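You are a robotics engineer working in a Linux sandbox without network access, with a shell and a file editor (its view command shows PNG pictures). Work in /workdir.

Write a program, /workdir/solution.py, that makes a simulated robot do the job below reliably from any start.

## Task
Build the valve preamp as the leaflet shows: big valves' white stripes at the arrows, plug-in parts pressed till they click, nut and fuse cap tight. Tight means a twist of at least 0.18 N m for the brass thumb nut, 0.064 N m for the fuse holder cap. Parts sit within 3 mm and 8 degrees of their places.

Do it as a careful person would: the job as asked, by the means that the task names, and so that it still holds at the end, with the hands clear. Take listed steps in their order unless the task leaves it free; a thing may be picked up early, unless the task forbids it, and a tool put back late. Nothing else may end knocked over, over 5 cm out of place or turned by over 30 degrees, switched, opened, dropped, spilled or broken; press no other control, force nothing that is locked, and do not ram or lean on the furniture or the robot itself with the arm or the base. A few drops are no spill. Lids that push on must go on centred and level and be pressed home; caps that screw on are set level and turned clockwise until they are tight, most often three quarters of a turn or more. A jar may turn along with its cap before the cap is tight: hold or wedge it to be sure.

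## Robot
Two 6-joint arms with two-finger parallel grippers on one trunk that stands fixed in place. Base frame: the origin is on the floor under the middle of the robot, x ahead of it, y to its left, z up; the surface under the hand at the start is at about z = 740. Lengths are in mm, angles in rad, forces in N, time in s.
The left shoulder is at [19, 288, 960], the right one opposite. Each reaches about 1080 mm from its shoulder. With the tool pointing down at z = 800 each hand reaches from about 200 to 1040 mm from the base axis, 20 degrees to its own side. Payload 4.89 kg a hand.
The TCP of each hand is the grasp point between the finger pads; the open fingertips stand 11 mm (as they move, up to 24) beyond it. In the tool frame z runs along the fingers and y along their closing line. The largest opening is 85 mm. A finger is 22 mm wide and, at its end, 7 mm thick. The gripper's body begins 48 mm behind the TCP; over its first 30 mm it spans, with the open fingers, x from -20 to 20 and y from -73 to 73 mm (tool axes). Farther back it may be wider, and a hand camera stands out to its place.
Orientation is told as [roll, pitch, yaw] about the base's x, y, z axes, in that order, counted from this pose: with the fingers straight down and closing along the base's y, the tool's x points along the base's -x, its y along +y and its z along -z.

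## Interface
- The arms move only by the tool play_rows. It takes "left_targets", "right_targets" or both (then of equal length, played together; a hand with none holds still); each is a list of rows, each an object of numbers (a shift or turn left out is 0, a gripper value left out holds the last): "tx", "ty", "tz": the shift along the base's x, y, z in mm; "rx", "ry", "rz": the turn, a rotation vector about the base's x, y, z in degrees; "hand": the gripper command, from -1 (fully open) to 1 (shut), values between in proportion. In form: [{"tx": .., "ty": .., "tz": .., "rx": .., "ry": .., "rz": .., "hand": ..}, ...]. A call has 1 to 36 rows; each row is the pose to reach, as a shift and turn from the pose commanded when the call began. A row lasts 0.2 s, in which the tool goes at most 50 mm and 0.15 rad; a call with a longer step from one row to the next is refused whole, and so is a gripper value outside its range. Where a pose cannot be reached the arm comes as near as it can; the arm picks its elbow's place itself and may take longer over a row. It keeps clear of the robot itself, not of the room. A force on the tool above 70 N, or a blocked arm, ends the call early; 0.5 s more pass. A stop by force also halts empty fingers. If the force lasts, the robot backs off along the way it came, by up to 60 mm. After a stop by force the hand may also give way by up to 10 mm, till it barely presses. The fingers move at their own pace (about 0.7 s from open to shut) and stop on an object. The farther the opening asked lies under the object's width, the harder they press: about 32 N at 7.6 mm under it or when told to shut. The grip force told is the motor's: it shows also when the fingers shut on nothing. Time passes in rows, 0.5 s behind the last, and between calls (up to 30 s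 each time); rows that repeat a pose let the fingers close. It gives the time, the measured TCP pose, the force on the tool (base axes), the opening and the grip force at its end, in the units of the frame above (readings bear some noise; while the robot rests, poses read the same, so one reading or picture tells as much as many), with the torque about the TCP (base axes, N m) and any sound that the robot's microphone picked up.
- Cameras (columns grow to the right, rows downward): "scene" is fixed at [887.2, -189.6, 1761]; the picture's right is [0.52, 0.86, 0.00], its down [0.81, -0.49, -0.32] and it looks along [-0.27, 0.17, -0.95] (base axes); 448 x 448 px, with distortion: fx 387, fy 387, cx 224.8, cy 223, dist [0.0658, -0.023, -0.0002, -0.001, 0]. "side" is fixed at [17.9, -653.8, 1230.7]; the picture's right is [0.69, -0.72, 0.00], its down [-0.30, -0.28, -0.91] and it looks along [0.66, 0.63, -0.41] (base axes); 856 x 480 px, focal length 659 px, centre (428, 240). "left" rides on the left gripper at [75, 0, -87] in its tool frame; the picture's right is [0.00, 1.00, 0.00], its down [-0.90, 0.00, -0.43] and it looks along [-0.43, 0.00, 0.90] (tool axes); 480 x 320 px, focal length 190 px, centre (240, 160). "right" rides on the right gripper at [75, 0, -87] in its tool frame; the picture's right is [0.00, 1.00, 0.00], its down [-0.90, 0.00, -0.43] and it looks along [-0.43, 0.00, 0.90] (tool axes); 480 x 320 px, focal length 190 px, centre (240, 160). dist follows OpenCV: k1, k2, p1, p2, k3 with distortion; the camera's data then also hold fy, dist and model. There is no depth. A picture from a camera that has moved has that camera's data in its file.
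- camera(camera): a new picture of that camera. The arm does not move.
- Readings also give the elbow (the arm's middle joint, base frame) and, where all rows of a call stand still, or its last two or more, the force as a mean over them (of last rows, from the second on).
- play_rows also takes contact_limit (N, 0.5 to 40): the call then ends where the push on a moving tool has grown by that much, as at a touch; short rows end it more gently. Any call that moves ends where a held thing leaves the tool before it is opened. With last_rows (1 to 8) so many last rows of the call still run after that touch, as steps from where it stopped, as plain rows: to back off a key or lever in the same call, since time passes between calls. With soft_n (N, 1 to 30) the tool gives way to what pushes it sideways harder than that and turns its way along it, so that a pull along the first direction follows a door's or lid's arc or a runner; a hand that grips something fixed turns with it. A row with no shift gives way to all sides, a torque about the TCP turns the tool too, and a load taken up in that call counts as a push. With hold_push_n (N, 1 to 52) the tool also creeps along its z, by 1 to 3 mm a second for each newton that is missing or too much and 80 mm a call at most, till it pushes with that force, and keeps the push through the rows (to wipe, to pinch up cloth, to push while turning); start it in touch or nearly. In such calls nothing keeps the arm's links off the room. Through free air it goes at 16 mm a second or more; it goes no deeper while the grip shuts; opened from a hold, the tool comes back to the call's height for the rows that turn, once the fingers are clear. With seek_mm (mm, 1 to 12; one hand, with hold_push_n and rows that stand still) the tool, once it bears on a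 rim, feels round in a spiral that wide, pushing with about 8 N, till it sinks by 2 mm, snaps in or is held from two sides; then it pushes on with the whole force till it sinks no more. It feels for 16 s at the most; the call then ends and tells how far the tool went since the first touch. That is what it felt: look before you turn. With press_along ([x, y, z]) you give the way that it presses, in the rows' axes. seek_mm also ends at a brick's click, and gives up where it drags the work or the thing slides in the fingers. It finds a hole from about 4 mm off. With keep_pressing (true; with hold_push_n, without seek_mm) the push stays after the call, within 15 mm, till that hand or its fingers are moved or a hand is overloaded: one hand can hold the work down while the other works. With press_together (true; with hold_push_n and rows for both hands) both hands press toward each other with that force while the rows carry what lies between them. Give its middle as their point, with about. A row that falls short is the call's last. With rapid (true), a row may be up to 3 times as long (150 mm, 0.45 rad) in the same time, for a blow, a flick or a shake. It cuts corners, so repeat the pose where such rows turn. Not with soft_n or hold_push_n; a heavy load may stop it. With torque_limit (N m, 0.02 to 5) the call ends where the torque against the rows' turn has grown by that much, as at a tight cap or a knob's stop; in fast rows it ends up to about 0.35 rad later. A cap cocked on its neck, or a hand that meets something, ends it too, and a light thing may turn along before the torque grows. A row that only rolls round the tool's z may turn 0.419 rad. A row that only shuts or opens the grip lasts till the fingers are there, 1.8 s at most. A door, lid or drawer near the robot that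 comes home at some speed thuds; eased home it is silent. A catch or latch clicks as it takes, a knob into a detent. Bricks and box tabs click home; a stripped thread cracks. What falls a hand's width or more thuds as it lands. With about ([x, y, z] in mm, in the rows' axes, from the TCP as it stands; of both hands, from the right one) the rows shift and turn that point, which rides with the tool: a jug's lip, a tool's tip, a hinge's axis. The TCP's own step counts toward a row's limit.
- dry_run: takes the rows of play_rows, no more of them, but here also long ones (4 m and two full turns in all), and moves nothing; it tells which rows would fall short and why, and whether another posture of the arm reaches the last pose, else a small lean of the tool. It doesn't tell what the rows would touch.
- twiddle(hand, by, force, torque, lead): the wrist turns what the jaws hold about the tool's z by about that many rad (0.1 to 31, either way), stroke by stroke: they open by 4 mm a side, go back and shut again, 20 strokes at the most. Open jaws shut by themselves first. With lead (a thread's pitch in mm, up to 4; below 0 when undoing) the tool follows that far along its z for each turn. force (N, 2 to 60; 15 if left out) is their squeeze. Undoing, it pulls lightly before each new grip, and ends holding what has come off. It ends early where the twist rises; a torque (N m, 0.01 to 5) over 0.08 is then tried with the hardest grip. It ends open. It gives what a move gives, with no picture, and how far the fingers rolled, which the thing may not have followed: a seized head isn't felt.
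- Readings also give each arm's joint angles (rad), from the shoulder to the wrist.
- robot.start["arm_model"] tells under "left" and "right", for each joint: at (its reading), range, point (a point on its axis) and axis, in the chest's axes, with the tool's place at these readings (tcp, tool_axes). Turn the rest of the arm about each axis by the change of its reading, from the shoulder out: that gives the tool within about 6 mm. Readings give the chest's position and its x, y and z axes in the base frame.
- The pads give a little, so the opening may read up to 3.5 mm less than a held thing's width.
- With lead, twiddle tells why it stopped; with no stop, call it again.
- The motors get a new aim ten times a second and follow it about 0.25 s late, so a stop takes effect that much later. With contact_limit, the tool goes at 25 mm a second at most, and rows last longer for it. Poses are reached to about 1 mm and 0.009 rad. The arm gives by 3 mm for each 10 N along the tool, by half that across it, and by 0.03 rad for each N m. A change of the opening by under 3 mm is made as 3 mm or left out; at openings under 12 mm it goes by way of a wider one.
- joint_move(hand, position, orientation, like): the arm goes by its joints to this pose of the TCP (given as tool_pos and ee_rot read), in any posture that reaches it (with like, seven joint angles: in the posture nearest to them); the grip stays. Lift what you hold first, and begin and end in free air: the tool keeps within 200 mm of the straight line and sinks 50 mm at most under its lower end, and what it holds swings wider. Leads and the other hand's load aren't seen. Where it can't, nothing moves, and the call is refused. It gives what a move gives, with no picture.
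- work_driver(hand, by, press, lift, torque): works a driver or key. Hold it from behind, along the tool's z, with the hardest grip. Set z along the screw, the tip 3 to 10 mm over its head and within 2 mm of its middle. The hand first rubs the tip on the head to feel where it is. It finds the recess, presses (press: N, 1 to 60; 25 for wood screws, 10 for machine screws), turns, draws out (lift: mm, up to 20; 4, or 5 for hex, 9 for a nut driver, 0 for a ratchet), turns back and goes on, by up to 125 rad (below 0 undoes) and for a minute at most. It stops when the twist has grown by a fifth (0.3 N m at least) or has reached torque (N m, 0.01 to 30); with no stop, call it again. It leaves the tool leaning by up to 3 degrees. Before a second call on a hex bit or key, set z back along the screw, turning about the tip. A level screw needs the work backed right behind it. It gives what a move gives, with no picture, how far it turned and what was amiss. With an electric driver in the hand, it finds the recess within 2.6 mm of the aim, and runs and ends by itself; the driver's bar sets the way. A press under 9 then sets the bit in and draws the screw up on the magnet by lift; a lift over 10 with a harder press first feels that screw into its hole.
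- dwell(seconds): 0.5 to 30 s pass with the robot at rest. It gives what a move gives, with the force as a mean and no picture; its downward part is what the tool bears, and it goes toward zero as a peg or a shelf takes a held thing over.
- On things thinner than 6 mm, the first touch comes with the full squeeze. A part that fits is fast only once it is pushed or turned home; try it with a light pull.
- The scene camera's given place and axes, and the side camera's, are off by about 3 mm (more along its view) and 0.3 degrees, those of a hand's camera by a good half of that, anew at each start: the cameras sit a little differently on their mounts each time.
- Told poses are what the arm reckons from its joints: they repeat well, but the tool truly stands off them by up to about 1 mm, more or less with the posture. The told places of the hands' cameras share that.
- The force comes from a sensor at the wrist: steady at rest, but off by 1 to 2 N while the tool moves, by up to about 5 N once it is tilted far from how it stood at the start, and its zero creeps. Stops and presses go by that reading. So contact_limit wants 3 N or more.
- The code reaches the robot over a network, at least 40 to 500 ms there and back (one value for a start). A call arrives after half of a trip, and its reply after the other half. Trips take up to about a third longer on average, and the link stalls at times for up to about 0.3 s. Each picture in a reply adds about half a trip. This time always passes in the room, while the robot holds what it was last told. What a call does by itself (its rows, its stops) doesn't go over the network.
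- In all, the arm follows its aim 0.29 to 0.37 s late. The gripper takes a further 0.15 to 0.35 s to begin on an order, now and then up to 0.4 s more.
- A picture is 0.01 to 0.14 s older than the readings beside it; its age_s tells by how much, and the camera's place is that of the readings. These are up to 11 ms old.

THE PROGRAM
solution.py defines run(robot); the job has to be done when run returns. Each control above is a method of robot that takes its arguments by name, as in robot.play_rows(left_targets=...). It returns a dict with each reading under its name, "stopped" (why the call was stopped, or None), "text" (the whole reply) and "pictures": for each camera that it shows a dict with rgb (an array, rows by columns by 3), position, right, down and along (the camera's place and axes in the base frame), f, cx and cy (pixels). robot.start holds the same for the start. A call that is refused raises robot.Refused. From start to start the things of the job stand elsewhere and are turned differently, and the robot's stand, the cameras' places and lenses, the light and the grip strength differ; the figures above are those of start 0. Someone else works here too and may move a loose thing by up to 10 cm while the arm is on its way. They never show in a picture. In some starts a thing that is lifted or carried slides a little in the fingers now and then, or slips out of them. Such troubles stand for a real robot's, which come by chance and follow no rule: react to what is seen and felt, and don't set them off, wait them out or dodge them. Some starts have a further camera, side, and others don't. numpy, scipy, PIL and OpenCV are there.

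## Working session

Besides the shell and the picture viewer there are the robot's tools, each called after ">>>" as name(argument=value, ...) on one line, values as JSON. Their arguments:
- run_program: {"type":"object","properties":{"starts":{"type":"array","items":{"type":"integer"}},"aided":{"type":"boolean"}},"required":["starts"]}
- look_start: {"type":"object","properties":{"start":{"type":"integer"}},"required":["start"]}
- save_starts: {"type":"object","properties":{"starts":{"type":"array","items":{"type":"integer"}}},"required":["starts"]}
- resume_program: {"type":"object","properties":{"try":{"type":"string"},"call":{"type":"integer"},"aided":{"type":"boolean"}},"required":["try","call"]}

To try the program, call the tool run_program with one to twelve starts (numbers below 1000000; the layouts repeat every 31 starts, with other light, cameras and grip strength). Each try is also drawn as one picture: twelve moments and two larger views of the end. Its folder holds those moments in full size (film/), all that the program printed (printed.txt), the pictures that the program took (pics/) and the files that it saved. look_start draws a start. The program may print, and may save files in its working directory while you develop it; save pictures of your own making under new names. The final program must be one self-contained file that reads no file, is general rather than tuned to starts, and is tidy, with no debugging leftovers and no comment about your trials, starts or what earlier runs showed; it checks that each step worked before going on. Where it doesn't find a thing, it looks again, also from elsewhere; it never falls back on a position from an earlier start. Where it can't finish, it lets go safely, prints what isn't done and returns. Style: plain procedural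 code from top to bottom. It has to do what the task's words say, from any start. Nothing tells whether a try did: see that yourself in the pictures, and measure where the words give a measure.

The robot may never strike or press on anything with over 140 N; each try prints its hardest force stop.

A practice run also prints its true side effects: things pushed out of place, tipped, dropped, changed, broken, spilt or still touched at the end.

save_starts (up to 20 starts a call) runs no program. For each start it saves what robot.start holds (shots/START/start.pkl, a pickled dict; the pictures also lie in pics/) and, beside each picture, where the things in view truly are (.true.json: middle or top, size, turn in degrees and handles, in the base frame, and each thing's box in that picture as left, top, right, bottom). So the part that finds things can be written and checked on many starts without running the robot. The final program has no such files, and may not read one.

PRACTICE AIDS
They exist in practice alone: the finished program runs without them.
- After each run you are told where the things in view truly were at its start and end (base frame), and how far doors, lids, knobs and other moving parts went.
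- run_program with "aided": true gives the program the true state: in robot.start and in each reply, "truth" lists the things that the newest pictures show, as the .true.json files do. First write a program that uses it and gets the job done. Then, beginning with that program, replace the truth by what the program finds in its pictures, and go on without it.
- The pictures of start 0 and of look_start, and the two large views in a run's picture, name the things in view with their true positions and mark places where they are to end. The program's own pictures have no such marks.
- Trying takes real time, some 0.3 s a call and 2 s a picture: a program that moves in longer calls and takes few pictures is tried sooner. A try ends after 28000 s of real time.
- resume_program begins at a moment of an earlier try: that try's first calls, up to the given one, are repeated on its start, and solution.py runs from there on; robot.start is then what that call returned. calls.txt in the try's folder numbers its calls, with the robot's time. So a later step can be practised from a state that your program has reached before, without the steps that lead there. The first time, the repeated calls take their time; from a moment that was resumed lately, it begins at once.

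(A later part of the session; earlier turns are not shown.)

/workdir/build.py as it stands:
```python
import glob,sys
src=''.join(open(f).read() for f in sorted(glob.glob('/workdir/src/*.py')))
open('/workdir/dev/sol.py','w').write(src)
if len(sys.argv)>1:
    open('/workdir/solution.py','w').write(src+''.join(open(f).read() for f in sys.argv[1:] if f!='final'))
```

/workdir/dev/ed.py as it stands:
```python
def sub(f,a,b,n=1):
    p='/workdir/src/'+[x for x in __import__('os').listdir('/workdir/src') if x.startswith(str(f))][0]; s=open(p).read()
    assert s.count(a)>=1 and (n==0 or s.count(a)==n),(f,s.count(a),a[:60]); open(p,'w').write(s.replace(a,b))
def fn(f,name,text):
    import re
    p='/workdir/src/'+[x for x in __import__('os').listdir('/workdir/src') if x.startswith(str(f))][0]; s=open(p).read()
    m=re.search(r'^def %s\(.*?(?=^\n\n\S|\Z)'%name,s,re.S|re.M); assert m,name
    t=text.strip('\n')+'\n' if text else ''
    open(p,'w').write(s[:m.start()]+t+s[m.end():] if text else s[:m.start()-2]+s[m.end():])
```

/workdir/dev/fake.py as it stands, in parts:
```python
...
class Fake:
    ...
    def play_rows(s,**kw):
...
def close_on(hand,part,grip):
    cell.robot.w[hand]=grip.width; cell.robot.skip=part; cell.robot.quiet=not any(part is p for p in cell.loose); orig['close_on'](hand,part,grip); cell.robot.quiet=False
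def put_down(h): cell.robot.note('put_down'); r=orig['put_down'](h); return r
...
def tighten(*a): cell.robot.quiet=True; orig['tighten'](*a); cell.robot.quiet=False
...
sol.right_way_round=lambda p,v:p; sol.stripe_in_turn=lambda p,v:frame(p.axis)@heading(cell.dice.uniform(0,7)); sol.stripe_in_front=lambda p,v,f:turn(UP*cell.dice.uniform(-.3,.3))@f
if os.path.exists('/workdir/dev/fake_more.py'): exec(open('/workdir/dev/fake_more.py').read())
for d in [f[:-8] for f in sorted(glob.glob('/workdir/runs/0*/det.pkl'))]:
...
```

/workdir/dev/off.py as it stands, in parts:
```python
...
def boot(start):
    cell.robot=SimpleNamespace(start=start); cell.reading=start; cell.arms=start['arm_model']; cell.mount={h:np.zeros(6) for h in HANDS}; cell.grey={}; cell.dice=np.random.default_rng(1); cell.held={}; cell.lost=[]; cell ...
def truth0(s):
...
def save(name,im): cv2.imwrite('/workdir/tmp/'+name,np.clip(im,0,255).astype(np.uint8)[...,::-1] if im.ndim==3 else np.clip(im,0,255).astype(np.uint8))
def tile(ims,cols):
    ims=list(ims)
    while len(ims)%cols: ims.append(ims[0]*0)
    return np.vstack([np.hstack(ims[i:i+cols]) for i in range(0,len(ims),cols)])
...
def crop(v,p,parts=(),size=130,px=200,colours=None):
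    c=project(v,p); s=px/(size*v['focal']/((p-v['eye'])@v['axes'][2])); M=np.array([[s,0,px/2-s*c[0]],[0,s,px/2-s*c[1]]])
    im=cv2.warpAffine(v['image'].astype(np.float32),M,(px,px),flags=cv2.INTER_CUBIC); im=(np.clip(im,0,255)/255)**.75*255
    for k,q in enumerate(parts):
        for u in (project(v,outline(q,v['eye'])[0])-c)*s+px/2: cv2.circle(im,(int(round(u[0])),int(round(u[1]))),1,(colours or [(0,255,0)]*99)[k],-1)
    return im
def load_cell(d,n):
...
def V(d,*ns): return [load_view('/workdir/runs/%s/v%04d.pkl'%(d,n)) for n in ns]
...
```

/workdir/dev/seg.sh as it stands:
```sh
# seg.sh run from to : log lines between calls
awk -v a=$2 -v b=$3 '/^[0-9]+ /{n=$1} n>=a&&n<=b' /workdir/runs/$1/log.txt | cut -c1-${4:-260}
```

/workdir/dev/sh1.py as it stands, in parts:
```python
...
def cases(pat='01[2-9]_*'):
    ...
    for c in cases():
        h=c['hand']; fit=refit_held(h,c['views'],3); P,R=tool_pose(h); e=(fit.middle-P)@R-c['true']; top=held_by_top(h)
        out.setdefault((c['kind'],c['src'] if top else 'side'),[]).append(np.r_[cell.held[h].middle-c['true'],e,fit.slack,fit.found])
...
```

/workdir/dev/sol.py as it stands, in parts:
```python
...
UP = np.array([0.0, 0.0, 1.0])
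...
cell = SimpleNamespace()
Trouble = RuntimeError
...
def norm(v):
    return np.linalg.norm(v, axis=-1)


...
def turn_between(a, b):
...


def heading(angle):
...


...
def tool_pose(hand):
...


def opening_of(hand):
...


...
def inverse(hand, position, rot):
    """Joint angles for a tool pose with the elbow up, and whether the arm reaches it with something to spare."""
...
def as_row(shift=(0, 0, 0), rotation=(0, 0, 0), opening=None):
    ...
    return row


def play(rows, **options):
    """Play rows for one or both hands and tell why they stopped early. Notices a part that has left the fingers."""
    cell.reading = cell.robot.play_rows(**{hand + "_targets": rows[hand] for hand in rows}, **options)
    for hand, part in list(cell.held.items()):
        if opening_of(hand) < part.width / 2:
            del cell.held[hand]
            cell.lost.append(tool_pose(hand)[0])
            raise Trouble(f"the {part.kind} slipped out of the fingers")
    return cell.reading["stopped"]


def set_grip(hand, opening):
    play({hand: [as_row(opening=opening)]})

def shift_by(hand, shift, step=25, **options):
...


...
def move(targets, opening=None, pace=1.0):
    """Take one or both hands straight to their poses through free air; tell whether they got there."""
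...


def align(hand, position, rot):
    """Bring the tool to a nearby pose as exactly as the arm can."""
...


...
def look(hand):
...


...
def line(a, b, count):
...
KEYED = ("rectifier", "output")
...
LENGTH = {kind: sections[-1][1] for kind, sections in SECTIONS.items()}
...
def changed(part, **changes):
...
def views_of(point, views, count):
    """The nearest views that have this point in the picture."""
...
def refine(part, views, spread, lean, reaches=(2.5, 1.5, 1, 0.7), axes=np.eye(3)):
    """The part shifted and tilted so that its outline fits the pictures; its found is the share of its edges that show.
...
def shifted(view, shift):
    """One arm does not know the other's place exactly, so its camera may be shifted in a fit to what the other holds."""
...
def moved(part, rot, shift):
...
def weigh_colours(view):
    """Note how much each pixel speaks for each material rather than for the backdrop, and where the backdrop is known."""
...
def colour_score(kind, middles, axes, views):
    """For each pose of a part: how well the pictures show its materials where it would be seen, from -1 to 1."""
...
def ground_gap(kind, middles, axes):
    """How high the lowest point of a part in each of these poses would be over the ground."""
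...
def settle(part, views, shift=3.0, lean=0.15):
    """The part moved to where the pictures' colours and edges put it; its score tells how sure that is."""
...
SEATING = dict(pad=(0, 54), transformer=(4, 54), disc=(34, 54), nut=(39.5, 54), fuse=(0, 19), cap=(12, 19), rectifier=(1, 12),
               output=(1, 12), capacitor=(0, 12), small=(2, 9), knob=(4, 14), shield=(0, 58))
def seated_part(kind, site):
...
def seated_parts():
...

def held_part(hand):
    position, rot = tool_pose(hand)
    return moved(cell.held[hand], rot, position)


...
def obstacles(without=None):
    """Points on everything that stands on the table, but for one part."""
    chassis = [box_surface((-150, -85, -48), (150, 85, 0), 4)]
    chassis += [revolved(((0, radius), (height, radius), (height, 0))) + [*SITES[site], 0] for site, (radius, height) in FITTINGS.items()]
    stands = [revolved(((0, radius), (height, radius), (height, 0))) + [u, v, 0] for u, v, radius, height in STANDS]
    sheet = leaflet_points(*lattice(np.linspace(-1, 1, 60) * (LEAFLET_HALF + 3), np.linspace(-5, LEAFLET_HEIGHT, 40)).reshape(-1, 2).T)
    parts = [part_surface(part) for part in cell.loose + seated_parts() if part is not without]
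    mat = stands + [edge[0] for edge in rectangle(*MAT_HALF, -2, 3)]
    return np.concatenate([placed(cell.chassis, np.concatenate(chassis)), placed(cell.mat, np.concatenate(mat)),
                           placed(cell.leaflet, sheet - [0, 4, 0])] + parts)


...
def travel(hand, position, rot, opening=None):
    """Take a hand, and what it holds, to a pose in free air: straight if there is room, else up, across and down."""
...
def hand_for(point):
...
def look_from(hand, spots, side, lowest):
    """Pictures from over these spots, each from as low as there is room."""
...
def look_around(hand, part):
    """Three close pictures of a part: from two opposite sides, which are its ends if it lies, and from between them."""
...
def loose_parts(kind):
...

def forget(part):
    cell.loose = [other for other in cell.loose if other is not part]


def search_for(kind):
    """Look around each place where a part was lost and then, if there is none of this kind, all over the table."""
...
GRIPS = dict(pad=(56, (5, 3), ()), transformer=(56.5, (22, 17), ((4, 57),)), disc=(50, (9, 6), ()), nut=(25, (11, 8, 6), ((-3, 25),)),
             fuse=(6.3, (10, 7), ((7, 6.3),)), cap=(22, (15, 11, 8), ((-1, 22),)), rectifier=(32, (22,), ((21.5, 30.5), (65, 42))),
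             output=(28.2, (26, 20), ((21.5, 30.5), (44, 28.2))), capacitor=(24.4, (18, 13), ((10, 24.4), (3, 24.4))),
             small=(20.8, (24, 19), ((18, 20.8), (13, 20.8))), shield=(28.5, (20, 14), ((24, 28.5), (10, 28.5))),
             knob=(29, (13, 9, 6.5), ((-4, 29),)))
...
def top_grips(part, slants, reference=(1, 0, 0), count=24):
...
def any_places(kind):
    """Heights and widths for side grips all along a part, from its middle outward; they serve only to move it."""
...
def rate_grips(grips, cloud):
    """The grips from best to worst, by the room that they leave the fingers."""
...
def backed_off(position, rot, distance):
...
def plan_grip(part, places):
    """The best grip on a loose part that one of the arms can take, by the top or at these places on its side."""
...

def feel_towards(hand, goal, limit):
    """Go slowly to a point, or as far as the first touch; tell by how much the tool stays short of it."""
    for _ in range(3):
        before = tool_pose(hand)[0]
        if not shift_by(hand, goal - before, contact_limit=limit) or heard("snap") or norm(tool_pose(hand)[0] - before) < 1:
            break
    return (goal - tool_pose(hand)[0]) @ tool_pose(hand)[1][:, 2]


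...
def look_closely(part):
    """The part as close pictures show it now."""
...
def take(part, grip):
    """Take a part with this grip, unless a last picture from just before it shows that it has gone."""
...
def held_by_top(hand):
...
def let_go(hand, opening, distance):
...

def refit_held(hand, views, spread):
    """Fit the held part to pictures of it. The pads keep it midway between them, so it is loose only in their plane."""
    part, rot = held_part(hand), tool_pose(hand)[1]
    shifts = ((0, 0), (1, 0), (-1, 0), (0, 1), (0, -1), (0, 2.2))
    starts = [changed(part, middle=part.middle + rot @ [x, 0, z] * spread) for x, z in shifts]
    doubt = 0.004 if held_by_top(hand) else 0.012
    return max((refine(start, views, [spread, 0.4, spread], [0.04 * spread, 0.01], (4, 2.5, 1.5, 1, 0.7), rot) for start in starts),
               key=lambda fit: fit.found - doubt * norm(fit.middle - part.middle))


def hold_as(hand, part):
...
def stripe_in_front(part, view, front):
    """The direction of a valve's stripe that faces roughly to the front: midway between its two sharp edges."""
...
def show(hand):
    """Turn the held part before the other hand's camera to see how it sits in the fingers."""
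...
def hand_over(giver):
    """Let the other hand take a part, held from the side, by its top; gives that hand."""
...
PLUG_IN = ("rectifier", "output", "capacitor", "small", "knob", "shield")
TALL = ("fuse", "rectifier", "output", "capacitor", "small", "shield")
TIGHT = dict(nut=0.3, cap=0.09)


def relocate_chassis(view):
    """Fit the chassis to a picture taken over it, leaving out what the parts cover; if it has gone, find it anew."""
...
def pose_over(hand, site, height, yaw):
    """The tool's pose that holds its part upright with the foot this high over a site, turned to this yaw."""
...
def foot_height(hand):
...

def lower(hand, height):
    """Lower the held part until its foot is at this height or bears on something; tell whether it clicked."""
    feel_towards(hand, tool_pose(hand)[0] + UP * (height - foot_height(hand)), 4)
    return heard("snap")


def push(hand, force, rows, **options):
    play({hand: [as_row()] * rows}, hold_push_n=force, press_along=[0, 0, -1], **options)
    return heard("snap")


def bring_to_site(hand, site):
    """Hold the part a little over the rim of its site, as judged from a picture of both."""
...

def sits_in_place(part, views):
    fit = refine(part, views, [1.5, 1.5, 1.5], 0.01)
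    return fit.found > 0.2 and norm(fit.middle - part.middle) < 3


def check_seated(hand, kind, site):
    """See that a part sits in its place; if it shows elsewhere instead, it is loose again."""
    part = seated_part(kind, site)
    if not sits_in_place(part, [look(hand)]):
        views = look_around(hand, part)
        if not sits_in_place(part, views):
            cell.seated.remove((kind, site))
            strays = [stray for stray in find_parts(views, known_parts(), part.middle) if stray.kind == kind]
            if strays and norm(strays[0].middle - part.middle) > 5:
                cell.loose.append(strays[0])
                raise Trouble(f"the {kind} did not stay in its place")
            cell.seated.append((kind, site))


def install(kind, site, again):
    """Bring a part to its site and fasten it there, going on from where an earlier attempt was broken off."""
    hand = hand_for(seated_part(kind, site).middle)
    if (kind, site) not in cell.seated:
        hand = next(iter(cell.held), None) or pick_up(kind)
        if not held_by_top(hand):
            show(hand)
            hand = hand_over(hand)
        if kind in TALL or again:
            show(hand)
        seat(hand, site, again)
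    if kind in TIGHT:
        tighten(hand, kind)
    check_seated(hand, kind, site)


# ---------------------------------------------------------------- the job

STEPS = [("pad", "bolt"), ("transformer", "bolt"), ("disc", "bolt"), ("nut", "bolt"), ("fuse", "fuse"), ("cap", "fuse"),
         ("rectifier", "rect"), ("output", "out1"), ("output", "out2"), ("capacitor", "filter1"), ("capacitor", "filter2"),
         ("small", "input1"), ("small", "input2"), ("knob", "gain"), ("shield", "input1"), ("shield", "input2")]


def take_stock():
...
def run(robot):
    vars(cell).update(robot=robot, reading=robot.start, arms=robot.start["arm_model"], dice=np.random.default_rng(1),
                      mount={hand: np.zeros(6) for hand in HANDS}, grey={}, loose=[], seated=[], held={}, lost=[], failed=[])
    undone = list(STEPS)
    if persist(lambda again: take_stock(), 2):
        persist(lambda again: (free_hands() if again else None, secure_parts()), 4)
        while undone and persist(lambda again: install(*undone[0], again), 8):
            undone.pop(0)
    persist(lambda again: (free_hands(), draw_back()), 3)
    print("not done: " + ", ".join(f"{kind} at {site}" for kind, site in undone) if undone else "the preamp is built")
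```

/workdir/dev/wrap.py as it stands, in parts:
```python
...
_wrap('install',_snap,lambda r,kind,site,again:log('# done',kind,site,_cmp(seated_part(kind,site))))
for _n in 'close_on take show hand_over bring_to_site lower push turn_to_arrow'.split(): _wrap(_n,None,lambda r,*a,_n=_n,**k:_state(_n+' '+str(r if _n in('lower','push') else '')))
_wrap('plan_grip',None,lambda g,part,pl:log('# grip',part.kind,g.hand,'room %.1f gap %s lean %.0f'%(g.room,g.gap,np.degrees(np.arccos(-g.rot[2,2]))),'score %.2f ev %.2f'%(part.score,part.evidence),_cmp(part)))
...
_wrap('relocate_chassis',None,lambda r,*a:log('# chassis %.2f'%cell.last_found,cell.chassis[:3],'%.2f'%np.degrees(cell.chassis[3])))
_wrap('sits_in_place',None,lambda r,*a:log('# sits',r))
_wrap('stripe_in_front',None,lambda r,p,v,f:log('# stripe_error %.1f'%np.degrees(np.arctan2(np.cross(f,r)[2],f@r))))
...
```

```bash
cd /workdir/dev; cat > sh7.py <<'E'
# wide refit test: python3 sh7.py pattern part nparts ; priors are slid on purpose
from sh1 import *
rng=np.random.default_rng(0); out={}; t0=time.time()
for i,c in enumerate(cases(sys.argv[1])):
    if i%int(sys.argv[3])!=int(sys.argv[2]): continue
    h=c['hand']; P,R=tool_pose(h); p0=cell.held[h]; top=held_by_top(h)
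    for k,sl in enumerate(([0,0,0],[rng.uniform(-4,4),0,rng.choice([-15,-11,-7,7])])):
        cell.held[h]=changed(p0,middle=p0.middle+sl,width=20)
        fit=find_in_fingers(h,c['views']) if 'find_in_fingers' in globals() else refit_held(h,c['views'],3)
        e=(fit.middle-P)@R-c['true']
        out.setdefault((c['kind'],'top' if top else 'side',k),[]).append(np.r_[e,fit.found])
        if norm(e)>3: print(c['d'],c['n'],c['kind'],top,np.round(sl,0),e,'%.2f'%fit.found,flush=True)
np.set_printoptions(precision=1)
for k in sorted(out):
    a=np.array(out[k]); print(k,len(a),'bad',(norm(a[:,:3])>3).sum(),'max',np.abs(a[:,:3]).max(0),'found %.2f %.2f'%(a[:,3].mean(),a[:,3].min()))
print(time.time()-t0)
E
cat ed.py; python3 - <<'E'
import sys; sys.path.insert(0,'/workdir/dev')
from ed import *
fn('75','refit_held','''def refit_held(hand, views, spread, slides=((0, 0), (1, 0), (-1, 0), (0, 1), (0, -1))):
    """Fit the held part to pictures of it. The pads keep it midway between them, so it slides only in their plane."""
    part, rot = held_part(hand), tool_pose(hand)[1]
    starts = [changed(part, middle=part.middle + rot @ [x, 0, z] * spread) for x, z in slides]
    doubt = 0.004 if held_by_top(hand) else 0.012
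    return max((refine(start, views, [spread, 0.4, spread], [0.04 * spread, 0.01], (4, 2.5, 1.5, 1, 0.7), rot) for start in starts),
               key=lambda fit: fit.found - doubt * norm(fit.middle - part.middle))


def find_in_fingers(h, views):
    return refit_held(h, views, 3, product((0, -1.5, 1.5), range(-3, 7)))
''')
E
(python3 sh7.py '015_*' 0 4 > ../tmp/a0.txt & sleep 3; python3 sh7.py '015_*' 1 4 > ../tmp/a1.txt; wait); cat ../tmp/a0.txt ../tmp/a1.txt
```

```text
def sub(f,a,b,n=1):
    p='/workdir/src/'+[x for x in __import__('os').listdir('/workdir/src') if x.startswith(str(f))][0]; s=open(p).read()
    assert s.count(a)>=1 and (n==0 or s.count(a)==n),(f,s.count(a),a[:60]); open(p,'w').write(s.replace(a,b))
def fn(f,name,text):
    import re
    p='/workdir/src/'+[x for x in __import__('os').listdir('/workdir/src') if x.startswith(str(f))][0]; s=open(p).read()
    m=re.search(r'^def %s\(.*?(?=^\n\n\S|\Z)'%name,s,re.S|re.M); assert m,name
    t=text.strip('\n')+'\n' if text else ''
    open(p,'w').write(s[:m.start()]+t+s[m.end():] if text else s[:m.start()-2]+s[m.end():])
15_start137 365 rectifier True [ -3.   0. -15.] [ -0.26  -0.33 -10.34] 0.38
('capacitor', 'side', 0) 1 bad 0 max [0.5 0.3 0.6] found 0.71 0.71
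('capacitor', 'side', 1) 1 bad 0 max [0.6 0.3 1.7] found 0.70 0.70
('capacitor', 'top', 0) 7 bad 0 max [0.3 0.2 2.3] found 0.63 0.55
('capacitor', 'top', 1) 7 bad 0 max [0.3 0.2 2.2] found 0.63 0.55
('fuse', 'top', 0) 2 bad 0 max [0.6 0.1 0.4] found 0.55 0.53
('fuse', 'top', 1) 2 bad 0 max [0.7 0.1 0.9] found 0.55 0.53
('output', 'side', 0) 3 bad 0 max [0.9 0.1 0.7] found 0.38 0.36
('output', 'side', 1) 3 bad 0 max [0.8 0.1 0.6] found 0.38 0.36
('output', 'top', 0) 8 bad 0 max [0.6 0.4 2.1] found 0.59 0.47
('output', 'top', 1) 8 bad 0 max [0.8 0.3 2.3] found 0.59 0.47
('pad', 'top', 0) 1 bad 0 max [0.3 0.1 2.4] found 0.84 0.84
('pad', 'top', 1) 1 bad 0 max [0.5 0.  1.5] found 0.83 0.83
('rectifier', 'top', 0) 2 bad 0 max [0.1 0.4 1.7] found 0.57 0.50
('rectifier', 'top', 1) 2 bad 1 max [ 0.3  0.3 10.3] found 0.51 0.38
('shield', 'top', 0) 8 bad 0 max [0.5 0.2 0.9] found 0.64 0.55
('shield', 'top', 1) 8 bad 0 max [0.5 0.2 1.1] found 0.64 0.55
('small', 'top', 0) 3 bad 0 max [0.1 0.5 1.7] found 0.44 0.41
('small', 'top', 1) 3 bad 0 max [0.1 0.5 0.4] found 0.43 0.40
('transformer', 'top', 0) 1 bad 0 max [1.3 0.3 0.2] found 0.36 0.36
('transformer', 'top', 1) 1 bad 0 max [1.3 0.2 0.4] found 0.37 0.37
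68.70492625236511
15_start134 237 fuse True [0 0 0] [ 0.43  0.06 -6.8 ] 0.32
15_start134 237 fuse True [-4.  0.  7.] [-5.66 -0.14  7.28] 0.18
15_start139 238 fuse True [0 0 0] [ 0.05 -0.03 -8.86] 0.49
15_start139 238 fuse True [ -3.   0. -15.] [ 0.34 -0.03 -8.86] 0.50
15_start149 237 fuse True [0 0 0] [ 0.06  0.29 -8.73] 0.41
15_start149 237 fuse True [ -1.   0. -11.] [-0.12  0.29 -8.59] 0.42
('capacitor', 'top', 0) 3 bad 0 max [0.4 0.2 1.9] found 0.61 0.49
('capacitor', 'top', 1) 3 bad 0 max [0.6 0.2 1. ] found 0.61 0.47
('fuse', 'top', 0) 9 bad 3 max [0.6 0.3 8.9] found 0.50 0.32
('fuse', 'top', 1) 9 bad 3 max [5.7 0.3 8.9] found 0.48 0.18
('output', 'side', 0) 7 bad 0 max [2.4 0.6 1.5] found 0.43 0.39
('output', 'side', 1) 7 bad 0 max [2.5 0.7 1.3] found 0.43 0.38
('output', 'top', 0) 4 bad 0 max [0.1 0.1 1.6] found 0.68 0.53
('output', 'top', 1) 4 bad 0 max [0.1 0.1 1.7] found 0.68 0.53
('rectifier', 'side', 0) 2 bad 0 max [0.5 0.2 1. ] found 0.48 0.40
('rectifier', 'side', 1) 2 bad 0 max [0.4 0.2 0.9] found 0.47 0.41
('shield', 'top', 0) 3 bad 0 max [0.2 0.2 0.9] found 0.67 0.57
('shield', 'top', 1) 3 bad 0 max [0.2 0.2 1. ] found 0.67 0.57
('small', 'top', 0) 8 bad 0 max [0.4 0.3 2. ] found 0.43 0.38
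('small', 'top', 1) 8 bad 0 max [0.3 0.3 1.3] found 0.42 0.36
66.52861976623535
```

```bash
cd /workdir/dev; python3 - <<'E'
import sys; sys.path.insert(0,'/workdir/dev')
from ed import *
fn('75','find_in_fingers','')
fn('75','refit_held','''def refit_held(hand, views, spread):
    """Fit the held part to pictures of it. The pads keep it midway between them, so it slides only in their plane."""
    part, rot = held_part(hand), tool_pose(hand)[1]
    size = max(LENGTH[part.kind], 32)
    slides = product((0, -1.5 * spread, 1.5 * spread), np.linspace(-0.04, 0.08, 10) * size * spread)
    starts = [changed(part, middle=part.middle + rot @ [x, 0, z]) for x, z in slides]
    doubt = (0.35 if held_by_top(hand) else 0.8) / size
    return max((refine(start, views, [spread, 0.4, spread], [0.04 * spread, 0.01], (4, 2.5, 1.5, 1, 0.7), rot) for start in starts),
               key=lambda fit: fit.found - doubt * norm(fit.middle - part.middle))
''')
E
sed -i 's/rng.choice(\[-15,-11,-7,7\])/rng.choice([-12,-9,-5,5])*(0.5 if c["kind"]=="fuse" else 1)/' sh7.py
(python3 sh7.py '01[45]_*' 0 2 > ../tmp/a0.txt & sleep 3; python3 sh7.py '01[45]_*' 1 2 > ../tmp/a1.txt; wait); cat ../tmp/a0.txt ../tmp/a1.txt | grep -v ' bad 0 '
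```

```text
14_start111 665 small True [0 0 0] [ -0.59   0.21 -15.23] 0.35
14_start111 665 small True [-1.  0. -5.] [ -0.28   0.22 -15.57] 0.35
014_start93 637 small False [-0.  0. -9.] [ 2.28  0.04 -7.84] 0.38
15_start149 469 output False [-1.  0. -5.] [-3.29 -0.51 -1.86] 0.33
('output', 'side', 1) 7 bad 1 max [3.3 0.5 1.9] found 0.40 0.33
('small', 'side', 1) 2 bad 1 max [2.3 0.3 7.8] found 0.42 0.38
('small', 'top', 0) 22 bad 1 max [ 0.6  0.5 15.2] found 0.42 0.35
('small', 'top', 1) 22 bad 1 max [ 0.4  0.5 15.6] found 0.42 0.34
219.50054144859314
14_start104 622 small False [ 4.  0. -9.] [  8.53   0.09 -15.75] 0.51
15_start133 129 pad True [-3.  0.  5.] [-3.14  0.21  6.64] 0.40
15_start139 238 fuse True [-4.  0. -6.] [ 0.18 -0.04 -8.85] 0.51
15_start149 237 fuse True [ 1.  0. -4.] [ 0.21  0.29 -8.45] 0.42
('fuse', 'top', 1) 14 bad 2 max [0.9 0.3 8.9] found 0.52 0.25
('pad', 'top', 1) 1 bad 1 max [3.1 0.2 6.6] found 0.40 0.40
('small', 'side', 1) 1 bad 1 max [ 8.5  0.1 15.8] found 0.51 0.51
218.88045239448547
```

```bash
cd /workdir/dev; cat > t30.py <<'E'
from sh1 import *
for c in cases('014_start111'):
    if c['n']==665:
        h=c['hand']; P,R=tool_pose(h); fit=refit_held(h,c['views'],3); print(cell.held[h].middle,c['true'],(fit.middle-P)@R,opening_of(h))
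        tr=refine(changed(held_part(h),middle=P+R@c['true']),c['views'],[2,.4,2],[.1,.01],(2.5,1.5,1,.7),R); print(tr.found,(tr.middle-P)@R,tr.axis@R)
        save('a.png',tile([crop(v,fit.middle,[],110,300) for v in c['views']]+[crop(shifted(v,fit.slack),fit.middle,[fit,tr],110,300,[(255,0,0),(0,255,0)]) for v in c['views']],4))
E
python3 t30.py; bash seg.sh 014_start111 630 700 200 | grep -E '^#|STOP|heard'
```

```text
[ 1.6  0.2 17.8] [ 0.74 -0.19 26.78] [ 0.15  0.03 11.55] 20.4
0.36153131332873567 [ 0.4  -0.24 27.01] [-0.03 -0.   -1.  ]
630  lower/feel_towards/shift_by {'contact_limit': 4} t 1162.5 real 1988 STOP stopped in row 1 (right hand): the force on the tool changed by as much as was asked 
# lower False right small intool [ 0.2  0.2 22.5] [ -0.3  -0.1 -57.3] foot 8.7 est [583.2  32.3 833.7] tilt 0.8 true [583.0, 32.0, 829.0] tilt 5 yaw 61.0 err [0.2 0.3 4.7] errtool [-0.4  0.1 -4.7]
# push False right small intool [ 0.2  0.2 22.5] [ -0.3  -0.1 -57.3] foot 7.7 est [583.4  32.4 832.7] tilt 0.8 true [583.0, 32.0, 828.0] tilt 6 yaw 61.0 err [0.4 0.4 4.7] errtool [-0.7 -0.  -4.7]
# push False right small intool [ 0.2  0.2 22.5] [ -0.3  -0.1 -57.3] foot 7.6 est [583.4  32.5 832.6] tilt 0.8 true [583.0, 32.0, 828.0] tilt 6 yaw 61.0 err [0.4 0.5 4.6] errtool [-0.7  0.  -4.6]
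# push False right small intool [ 0.2  0.2 22.5] [ -0.3  -0.1 -57.3] foot 7.4 est [583.6  32.5 832.4] tilt 1.1 true [583.0, 32.0, 828.0] tilt 5 yaw 61.0 err [0.6 0.5 4.4] errtool [-0.8 -0.1 -4.4]
#! TROUBLE in install the small did not go home
#### install small input1 call 635 t 1174.1
# refit found 0.35
# show  right small intool [ 1.6  0.2 17.8] [ -2.8  -0.2 -57.2] foot 128.9 est [493.1  55.8 945.1] tilt 46.8 true [493.0, 62.0, 938.0] tilt 49 yaw -131.0 err [ 0.1 -6.2  7.1] errtool [ 0.4 -0.3 -9.4]
# chassis 0.74 [617.8  57.8 797.1] -90.13
# bring_to_site  right small intool [ 1.6  0.2 17.8] [ -2.8  -0.2 -57.2] foot 18.9 est [582.4  29.8 843.9] tilt 0.2 true [583.0, 30.0, 834.0] tilt 3 yaw 61.0 err [-0.6 -0.2  9.9] errtool [ 0.1  0.3 -9
652  lower/feel_towards/shift_by {'contact_limit': 4} t 1203.3 real 2089 STOP stopped in row 1 (right hand): the force on the tool changed by as much as was asked 
653  lower/feel_towards/shift_by {'contact_limit': 4} t 1204.6 real 2095 STOP stopped in row 1 (right hand): the force on the tool changed by as much as was asked 
654  lower/feel_towards/shift_by {'contact_limit': 4} t 1205.9 real 2099 STOP stopped in row 1 (right hand): the force on the tool changed by as much as was asked 
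# lower False right small intool [ 1.6  0.2 17.8] [ -2.8  -0.2 -57.2] foot 12.8 est [581.9  30.5 837.8] tilt 0.4 true [582.0, 31.0, 829.0] tilt 3 yaw 61.0 err [-0.1 -0.5  8.8] errtool [-0.1 -0.2 -8.8]
655  seat/g/push {'hold_push_n': 9, 'press_along': [0, 0, -1], 'seek_mm': 4} t 1213.9 real 2131 STOP stopped in row 5 (right hand): it sank and bears again, or is held from two sides ['the right tool 
# push False right small intool [ 1.6  0.2 17.8] [ -2.8  -0.2 -57.2] foot 12.6 est [578.1  28.1 837.6] tilt 1.4 true [579.0, 29.0, 829.0] tilt 5 yaw 61.0 err [-0.9 -0.9  8.6] errtool [ 0.6 -0.1 -8.7]
656  lower/feel_towards/shift_by {'contact_limit': 4} t 1215.2 real 2135 STOP stopped in row 1 (right hand): the force on the tool changed by as much as was asked 
# lower False right small intool [ 1.6  0.2 17.8] [ -2.8  -0.2 -57.2] foot 12.6 est [578.1  28.2 837.6] tilt 1.3 true [579.0, 29.0, 829.0] tilt 5 yaw 61.0 err [-0.9 -0.8  8.6] errtool [ 0.6 -0.1 -8.7]
657  seat/g/push {'hold_push_n': 9, 'press_along': [0, 0, -1], 'seek_mm': 4} t 1222.3 real 2160 STOP stopped in row 5 (right hand): it sank and bears again, or is held from two sides ['the right tool 
# push False right small intool [ 1.6  0.2 17.8] [ -2.8  -0.2 -57.2] foot 12.2 est [578.4  29.8 837.2] tilt 2.0 true [580.0, 31.0, 829.0] tilt 3 yaw 61.0 err [-1.6 -1.2  8.2] errtool [ 1.4  0.  -8.3]
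658  lower/feel_towards/shift_by {'contact_limit': 4} t 1223.6 real 2164 STOP stopped in row 1 (right hand): the force on the tool changed by as much as was asked 
# lower False right small intool [ 1.6  0.2 17.8] [ -2.8  -0.2 -57.2] foot 12.1 est [578.5  29.8 837.1] tilt 2.0 true [580.0, 31.0, 829.0] tilt 3 yaw 61.0 err [-1.5 -1.2  8.1] errtool [ 1.4 -0.1 -8.2]
#! TROUBLE in install the small did not go home
#### install small input1 call 660 t 1226.8
# refit found 0.28
# refit found 0.43
# show  right small intool [ 1.2  0.2 10.4] [  1.9  -0.1 -57.3] foot 129.4 est [493.4  53.4 946.7] tilt 43.5 true [493.0, 65.0, 935.0] tilt 47 yaw -129.0 err [  0.4 -11.6  11.7] errtool [  0.3   0.2 -
# chassis 0.65 [617.2  57.8 797.1] -90.14
# bring_to_site  right small intool [ 1.2  0.2 10.4] [  1.9  -0.1 -57.3] foot 19.7 est [582.   30.9 844.7] tilt 0.2 true [582.0, 31.0, 828.0] tilt 3 yaw 60.0 err [ 0.  -0.1 16.7] errtool [  0.6  -0.1 
679  lower/feel_towards/shift_by {'contact_limit': 4} t 1258.3 real 2228 STOP stopped in row 1 (right hand): the force on the tool changed by as much as was asked 
# lower False right small intool [ 1.2  0.2 10.4] [  1.9  -0.1 -57.3] foot 19.8 est [582.   30.9 844.8] tilt 0.2 true [582.0, 31.0, 829.0] tilt 3 yaw 60.0 err [ 0.  -0.1 15.8] errtool [  0.5  -0.1 -15
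680  seat/g/push {'hold_push_n': 9, 'press_along': [0, 0, -1], 'seek_mm': 4} t 1263.9 real 2245 STOP stopped in row 5 (right hand): it sank and bears again, or is held from two sides ['the right tool 
# push False right small intool [ 1.2  0.2 10.4] [  1.9  -0.1 -57.3] foot 20.1 est [581.9  33.4 845.1] tilt 1.7 true [582.0, 33.0, 829.0] tilt 6 yaw 60.0 err [-0.1  0.4 16.1] errtool [  0.5  -0.1 -16.
681  lower/feel_towards/shift_by {'contact_limit': 4} t 1265.2 real 2249 STOP stopped in row 1 (right hand): the force on the tool changed by as much as was asked 
# lower False right small intool [ 1.2  0.2 10.4] [  1.9  -0.1 -57.3] foot 20.1 est [581.8  33.4 845.1] tilt 1.7 true [582.0, 33.0, 829.0] tilt 6 yaw 60.0 err [-0.2  0.4 16.1] errtool [  0.6  -0.1 -16
682  seat/g/push {'hold_push_n': 9, 'press_along': [0, 0, -1], 'seek_mm': 4} t 1273.7 real 2276 STOP stopped in row 5 (right hand): it sank and bears again, or is held from two sides ['the right tool 
# push False right small intool [ 1.2  0.2 10.4] [  1.9  -0.1 -57.3] foot 19.2 est [579.8  29.2 844.2] tilt 1.0 true [580.0, 29.0, 829.0] tilt 2 yaw 61.0 err [-0.2  0.2 15.2] errtool [  0.5   0.  -15.
683  lower/feel_towards/shift_by {'contact_limit': 4} t 1274.9 real 2279 STOP stopped in row 1 (right hand): the force on the tool changed by as much as was asked 
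# lower False right small intool [ 1.2  0.2 10.4] [  1.9  -0.1 -57.3] foot 19.2 est [579.8  29.3 844.2] tilt 1.0 true [580.0, 30.0, 829.0] tilt 2 yaw 61.0 err [-0.2 -0.7 15.2] errtool [  1.2  -0.6 -15
#! TROUBLE in install the small did not go home
689  put_down/feel_towards/shift_by {'contact_limit': 4} t 1284.5 real 2295 STOP stopped in row 2 (right hand): the force on the tool changed by as much as was asked 
690  put_down/feel_towards/shift_by {'contact_limit': 4} t 1285.8 real 2298 STOP stopped in row 1 (right hand): the force on the tool changed by as much as was asked 
# put_down est [ 491.6 -136.3  793. ] tilt 0.2 true [493.0, -134.0, 777.0] tilt 0 yaw 76.0 err [-1.4 -2.3 16. ]
#### install small input1 call 692 t 1289.0
# loose 5 missed []
```

```bash
cd /workdir/dev; bash seg.sh 015_start137 383 400 120 | grep -E 'camera|^#'; ls ../runs/015_start137/cell*; cat > t31.py <<'E'
from off import *
load_cell('015_start137',384)
vs=V('015_start137',*[int(x) for x in sys.argv[1:]])
for v in vs: weigh_colours(v)
p=seated_part('rectifier','rect')
f=settle(p,vs); print(f.middle,f.axis,f.score,f.found,colour_score('rectifier',p.middle[None],p.axis[None],views_of(p.middle,vs,10)))
r=refine(p,vs,[1.5]*3,.01); print(r.middle,r.found)
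save('a.png',tile([crop(v,p.middle,[],180,300) for v in vs],3))
E
```

```text
#### install rectifier rect call 384 t 710.9
386 camera left look_from/look_at_table/look
388 camera left look_from/look_at_table/look
390 camera left look_from/look_at_table/look
392 camera left look_from/look_at_table/look
394 camera left look_from/look_at_table/look
396 camera left look_from/look_at_table/look
# loose 9 missed []
400 camera left search_for/survey_views/look
../runs/015_start137/cell0071.pkl
../runs/015_start137/cell0097.pkl
../runs/015_start137/cell0120.pkl
../runs/015_start137/cell0146.pkl
../runs/015_start137/cell0231.pkl
../runs/015_start137/cell0272.pkl
../runs/015_start137/cell0305.pkl
../runs/015_start137/cell0360.pkl
../runs/015_start137/cell0384.pkl
../runs/015_start137/cell0512.pkl
../runs/015_start137/cell0626.pkl
../runs/015_start137/cell0740.pkl
../runs/015_start137/cell0854.pkl
../runs/015_start137/cell0968.pkl
```

```bash
cd /workdir/dev; python3 t31.py 386 388 390 392 394 396
```

```text
[446.49  30.72 851.07] [-0.  0.  1.] 1.5795106683978817 0.5247985851505327 [-0.06]
[447.    30.77 851.11] 0.49265801732274545
```

```bash
cd /workdir/dev; grep -c "sits False" ../runs/01[45]*/log.txt | awk -F: '{s+=$2} END {print s}'; for f in ../runs/01[345]*/log.txt; do grep -E "^# sits|^# done" $f | awk -v f=$f '/sits False/{c++} /done/{if(c>1)print f,$3,$4; c=0}'; done; grep -h -B3 "heard: snap" ../runs/015*/log.txt | grep "heard: snap" | awk '{print $2, $3,$4}' | sort | uniq -c
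```

```text
7
    109 seat/g/push {'hold_push_n': 24,
      2 seat/g/push {'hold_push_n': 9,
```

```bash
cd /workdir/dev; cp -r ../src ../tmp/src_015; python3 - <<'E'
import sys; sys.path.insert(0,'/workdir/dev')
from ed import *
fn('10','play','''def play(rows, **options):
    """Play rows for one or both hands and tell why they stopped early. Notices a click, and a part that has left the fingers."""
    cell.reading = cell.robot.play_rows(**{hand + "_targets": rows[hand] for hand in rows}, **options)
    cell.clicked |= any(line.startswith("heard") and "snap" in line for line in cell.reading["text"].split("\\n"))
    for hand in list(cell.held):
        if opening_of(hand) < cell.held[hand].width / 2:
            part = held_part(hand)
            cell.loose.append(changed(part, middle=part.middle - UP * ground_gap(part.kind, part.middle[None], part.axis[None])))
            del cell.held[hand]
            raise Trouble(f"the {part.kind} slipped out of the fingers")
    return cell.reading["stopped"]
''')
fn('70','heard','')
fn('70','feel_towards','''def feel_towards(hand, goal, limit):
    """Go slowly to a point, or as far as the first touch; tell by how much the tool stays short of it."""
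    for _ in range(3):
        before = tool_pose(hand)[0]
        if not shift_by(hand, goal - before, contact_limit=limit) or norm(tool_pose(hand)[0] - before) < 1:
            break
    return (goal - tool_pose(hand)[0]) @ tool_pose(hand)[1][:, 2]
''')
sub('70','''    forget(part)
    shift_by(hand, 60 * UP, 12)
''','''    forget(part)
    cell.clicked = False
    shift_by(hand, 60 * UP, 12)
''')
fn('70','pick_up','''def choose(kind):
    """The loose part of this kind that is to be fitted next."""
    search_for(kind)
    return look_closely(max(loose_parts(kind), key=ease_of))


def pick_up(part):
    """Take a part so that it can be fitted; one that is hemmed in is first moved into the open."""
    grip = plan_grip(part, GRIPS[part.kind][2])
    if grip.room < 1 and part.axis[2] < 0.8:
        other = plan_grip(part, any_places(part.kind))
        if other.room > grip.room + 1:
            part = look_closely(put_down(take(part, other)))
            grip = plan_grip(part, GRIPS[part.kind][2])
    take(part, grip)
''')
sub('60','''for part in cell.loose + seated_parts() if part is not without]''','''for part in cell.loose + seated_parts() if not (without and same_place(part, without, 0.1))]''')
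sub('60','''def held_part(hand):''','''def same_place(part, other, tolerance):
    return part.kind == other.kind and norm(part.middle - other.middle) < tolerance


def held_part(hand):''')
sub('80','''TIGHT = dict(nut=0.3, cap=0.09)
''','''TIGHT = dict(nut=0.3, cap=0.09)
# How far short of its seat a part may be let go, where that is more than usual.
LEEWAY = dict(pad=12, transformer=12, disc=12, fuse=12, rectifier=6, output=6)
''')
fn('80','lower','''def lower(hand, height):
    """Lower the held part until its foot is at this height or bears on something."""
    feel_towards(hand, tool_pose(hand)[0] + UP * (height - foot_height(hand)), 4)
''')
fn('80','push','''def push(hand, force, rows, **options):
    if not cell.clicked:
        play({hand: [as_row()] * rows}, hold_push_n=force, press_along=[0, 0, -1], **options)
''')
fn('80','turn_to_arrow','')
fn('80','seat','''def leave_or_lift(hand, site, home):
    """Let go of a part that is in its site; lift one that is not, for another attempt."""
    part = cell.held[hand]
    if not home:
        shift_by(hand, UP * (SEATING[part.kind][1] + 30 - foot_height(hand)), 10)
        raise Trouble(f"the {part.kind} did not go home")
    cell.seated.append((part.kind, site))
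    let_go(hand, part.width + 12, 25 + LENGTH[part.kind] - part.middle[2])


def seat(hand, site, again):
    """Lower the held part into its site, feeling for the way in where it bears on the rim, and leave it there."""
    kind = cell.held[hand].kind
    goal = dict(nut=48, cap=15).get(kind, SEATING[kind][0])
    bring_to_site(hand, site)
    lower(hand, goal - 1)
    # A big valve that stays up is most likely standing on its key, so it is looked at again before any feeling about.
    for _ in range(2 if again or kind not in KEYED else 0):
        if foot_height(hand) > goal + 4.5 and not cell.clicked:
            push(hand, 9, 5, seek_mm=4)
            lower(hand, goal - 1)
    if kind in PLUG_IN and kind not in KEYED and foot_height(hand) < goal + 6:
        push(hand, 24, 9)
    leave_or_lift(hand, site, cell.clicked or foot_height(hand) < goal + LEEWAY.get(kind, 4.5))


def press_home(hand, kind, site):
    """Take a part that stands loose in its socket anew and press it till it clicks; a big valve is first turned to the arrow."""
    part, front = seated_part(kind, site), heading(cell.chassis[3] - np.pi / 2)
    view = look_from(hand, [part.middle + 125 * front], front, 880)[0]
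    check_seated(hand, kind, site, view)
    stripe = stripe_in_front(refine(part, [view], [1, 1, 1], 0.005), view, front) if kind in KEYED else None
    grips = [grip for grip in top_grips(moved(part, np.eye(3), UP), [0]) if abs(inverse(hand, grip.position, grip.rot)[0][5]) < 2.4]
    for grip in grips:
        grip.cost += 0.2 * norm(turn_between(tool_pose(hand)[1], grip.rot))
    grip = rate_grips(grips, obstacles(part))[0]
    travel(hand, *backed_off(grip.position, grip.rot, 50), grip.opening)
    align(hand, *backed_off(grip.position, grip.rot, 35))
    close_on(hand, part, grip)
    cell.seated.remove((kind, site))
    if kind in KEYED:
        cell.held[hand].stripe = stripe @ tool_pose(hand)[1]
        move({hand: pose_over(hand, site, foot_height(hand), cell.chassis[3] - np.pi / 2)}, pace=0.3)
    push(hand, 24, 9)
    push(hand, 29, 9)
    leave_or_lift(hand, site, cell.clicked)
''')
fn('80','sits_in_place','''def sits_in_place(part, views):
    fit = refine(part, views, [1.5, 1.5, 1.5], 0.01)
    return fit.found > 0.2 and same_place(fit, part, 3)
''')
fn('80','check_seated','''def check_seated(hand, kind, site, view):
    """See that a part sits in its place; if neither this picture nor closer ones show that, it counts as loose again."""
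    part = seated_part(kind, site)
    if not sits_in_place(part, [view]) and not sits_in_place(part, look_around(hand, part)):
        cell.seated.remove((kind, site))
        cell.loose.append(part)
        raise Trouble(f"the {kind} did not stay in its place")
''')
fn('80','install','''def install(kind, site, again):
    """Bring a part to its site and fasten it there, going on from where an earlier attempt was broken off."""
    if (kind, site) not in cell.seated and not cell.held:
        part = choose(kind)
        if same_place(part, seated_part(kind, site), 4):
            forget(part)
            cell.seated.append((kind, site))
        else:
            pick_up(part)
    hand = next(iter(cell.held), hand_for(seated_part(kind, site).middle))
    if cell.held:
        if not held_by_top(hand):
            show(hand)
            hand = hand_over(hand)
        if kind in TALL or again:
            show(hand)
        seat(hand, site, again)
    if kind in TIGHT:
        tighten(hand, kind)
    if kind in PLUG_IN and not cell.clicked:
        press_home(hand, kind, site)
    check_seated(hand, kind, site, look(hand))
''')
sub('90','lost=[], failed=[])','lost=[], failed=[],\n                      clicked=False)')
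E
sed -i "s/push turn_to_arrow'/push leave_or_lift'/; s/str(r if _n in('lower','push') else '')/str(cell.clicked if _n in('lower','push') else '')/" wrap.py
sed -i "s/cell.seated=\[\]; cell.loose=\[\]/cell.seated=[]; cell.loose=[]; cell.clicked=False/" off.py
grep -n "cell.lost" ../src/*.py; cat fake.py
```

```text
../src/70_taking.py:53:                cell.lost.append(part.middle)
../src/70_taking.py:66:    while cell.lost:
../src/70_taking.py:67:        point = np.r_[cell.lost.pop()[:2], MAT_Z]
../src/70_taking.py:70:            others = list(cell.lost)
../src/70_taking.py:72:            cell.lost = others
# kinematic stand-in robot: catches code errors, reach problems and modelled collisions
from off import *
import traceback
np.set_printoptions(precision=1,suppress=True,linewidth=170)
class Fake:
    Refused=ValueError
    def __init__(s,start):
        s.start=start; s.r={k:v for k,v in start.items() if k not in('pictures','truth')}; s.r['stopped']=None; s.t=0; s.w={h:0 for h in HANDS}; s.strokes=0; s.notes=[]; s.skip=None
    def note(s,m):
        who='/'.join([f.name for f in traceback.extract_stack() if f.filename.endswith('sol.py') and f.name not in('play','move','shift_by','install','<listcomp>')][-3:])
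        m='%s[%s] %s'%(s.step,who,m)
        if not s.notes or s.notes[-1].split('|')[0]!=m.split('|')[0]: s.notes.append(m)
    def play_rows(s,**kw):
        r=dict(s.r,stopped=None,text=''); R={h:kw[h+'_targets'] for h in HANDS if h+'_targets' in kw}; n=len(next(iter(R.values())))
        assert 1<=n<=36,n
        P={h:tool_pose(h) for h in HANDS}; P0=dict(P); J={h:joints_of(h) for h in HANDS}; k=3 if kw.get('rapid') else 1
        cloud=obstacles(s.skip) if hasattr(cell,'leaflet') else None; s.t+=.5+.1
        for i in range(n):
            dt=.2
            for h in R:
                w=R[h][i]; p=P0[h][0]+[w['tx'],w['ty'],w['tz']]; rot=turn(np.radians([w['rx'],w['ry'],w['rz']]))@P0[h][1]
                a=turn_between(P[h][1],rot); roll=norm(np.cross(a,rot[:,2]))<.01
                if norm(p-P[h][0])>50*k or norm(a)>max(.15*k,.419*roll): s.note('REFUSED| step %.0f %.2f'%(norm(p-P[h][0]),norm(a)))
                if 'contact_limit' in kw: dt=max(dt,norm(p-P[h][0])/25)
                j,ok=inverse(h,p,rot)
                if not ok and norm(forward(h,j)[0]-p)>2: s.note('unreachable %s| %s %s'%(h,p,np.degrees(j)))
                elif np.abs(j-J[h]).max()>1.2: s.note('joint jump %s| %s -> %s'%(h,np.degrees(J[h]),np.degrees(j)))
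                J[h]=j; P[h]=p,rot
                if 'hand' in w: r[h+'_gripper_width']=max((1-w['hand'])*42.5,s.w[h] if w['hand']>.99 else 0); dt+=.8*(n==1)
                if cloud is not None:
                    room=room_for(p,rot,gripper_blocks(r[h+'_gripper_width']),cloud)
                    if room<0 and not s.quiet: s.note('hits %s| %.0f at %s'%(h,room,p))
            if norm(P['left'][0]-P['right'][0])<330:
                pts=np.concatenate([block_surface(b,6) for b in gripper_blocks(r['left_gripper_width'])[:-2]])@P['left'][1].T+P['left'][0]
                room=room_for(*P['right'],gripper_blocks(r['right_gripper_width']),pts)
                if room<2: s.note('hands meet| %.0f'%room)
            s.t+=dt
        for h in R:
            r[h+'_tool_pos']=P[h][0]; r[h+'_ee_rot']=Rotation.from_matrix(P[h][1]@TOOL_DOWN.T).as_euler('xyz'); r[h+'_joint angles']=np.insert(J[h],2,0)
        if kw.get('hold_push_n',0)>15: r['text']='heard: snap'
        if 'torque_limit' in kw:
            s.strokes+=1
            if s.strokes>7: r['stopped']='the torque grew'; r[h+'_torque']=[0,0,s.strokes*.3]
        s.r=r; return r
    def dry_run(s,**kw): s.t+=.2; return dict(text='every row is in reach')
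    def twiddle(s,**kw): s.t+=45; return dict(s.r,stopped='the twist at the wrist rose to the torque asked for')
    def camera(s,camera): s.t+=.8; return dict(pictures={camera:s.start['pictures'][camera]})
orig=dict(vars(sol))
def close_on(hand,part,grip):
    cell.robot.w[hand]=grip.width; cell.robot.skip=part; cell.robot.quiet=not any(part is p for p in cell.loose); orig['close_on'](hand,part,grip); cell.robot.quiet=False
def put_down(h): cell.robot.note('put_down'); r=orig['put_down'](h); return r
sol.put_down=put_down
def take_upright(hand,kind,*a): cell.robot.w[hand]=GRIPS[kind][0]; orig['take_upright'](hand,kind,*a)
def tighten(*a): cell.robot.quiet=True; orig['tighten'](*a); cell.robot.quiet=False
def refine(part,views,*a,**k):
    return changed(part,found=.9,slack=np.zeros(3))
sol.close_on=close_on; sol.take_upright=take_upright; sol.refine=refine; sol.tighten=tighten
sol.update_parts=lambda *a:None; sol.weigh_colours=lambda v:None; sol.colour_score=lambda *a:[1]; sol.relocate_chassis=lambda *a:True
sol.right_way_round=lambda p,v:p; sol.stripe_in_turn=lambda p,v:frame(p.axis)@heading(cell.dice.uniform(0,7)); sol.stripe_in_front=lambda p,v,f:turn(UP*cell.dice.uniform(-.3,.3))@f
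if os.path.exists('/workdir/dev/fake_more.py'): exec(open('/workdir/dev/fake_more.py').read())
for d in [f[:-8] for f in sorted(glob.glob('/workdir/runs/0*/det.pkl'))]:
    if d.split('start')[-1] not in sys.argv[1:] or '013_' in d: continue
    st=pickle.load(open(d+'/start.pkl','rb')); boot(st); b=pickle.load(open(d+'/bench.pkl','rb')); cell.mount=b['mount']; cell.chassis=b['chassis']; cell.mat=b['mat']
    P,cell.leaflet,cell.grey,cell.table=pickle.load(open(d+'/det.pkl','rb')); cell.loose=list(P); [setattr(p,'missed',False) for p in P]; F=cell.robot=Fake(st); F.quiet=False; t=time.time()
    F.step='secure'; secure_parts()
    for kind,site in STEPS:
        F.step=kind
        try: install(kind,site,False)
        except Trouble as e: F.note('TROUBLE '+str(e)); cell.held.clear()
    print(d[-3:],'sim %.0f real %.0f'%(F.t,time.time()-t)); print('\n'.join('   '+n for n in F.notes),flush=True)
```

```bash
cd /workdir/dev; python3 - <<'E'
from ed import *
sub('80','same_place(part, seated_part(kind, site), 4)','same_place(part, seated_part(kind, site), 3)')
E
sed -i "s/s.r\['stopped'\]=None; s.t=0/s.r['stopped']=None; s.t=0/; s/cell.robot.quiet=not any(part is p for p in cell.loose)/cell.robot.quiet=False/" fake.py; python3 fake.py 96 62 | cut -c1-170
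```

```text
t62 sim 1079 real 92
   pad[seat/lower/feel_towards] hits left| -3 at [704.6  91.  815. ]
   disc[seat/lower/feel_towards] hits left| -1 at [704.6  91.  848.2]
t96 sim 1099 real 94
   pad[seat/lower/feel_towards] hits left| -3 at [558.4 139.4 815. ]
   disc[seat/lower/feel_towards] hits left| -1 at [558.4 139.4 848.2]
   cap[pick_up] put_down
   cap[pick_up/put_down/feel_towards] hits left| -14 at [375.3  54.3 767.4]
   cap[put_down/let_go/set_grip] hits left| -11 at [375.3  54.3 767.4]
   cap[take/close_on/set_grip] hits left| -1 at [388.3  54.3 772. ]
```

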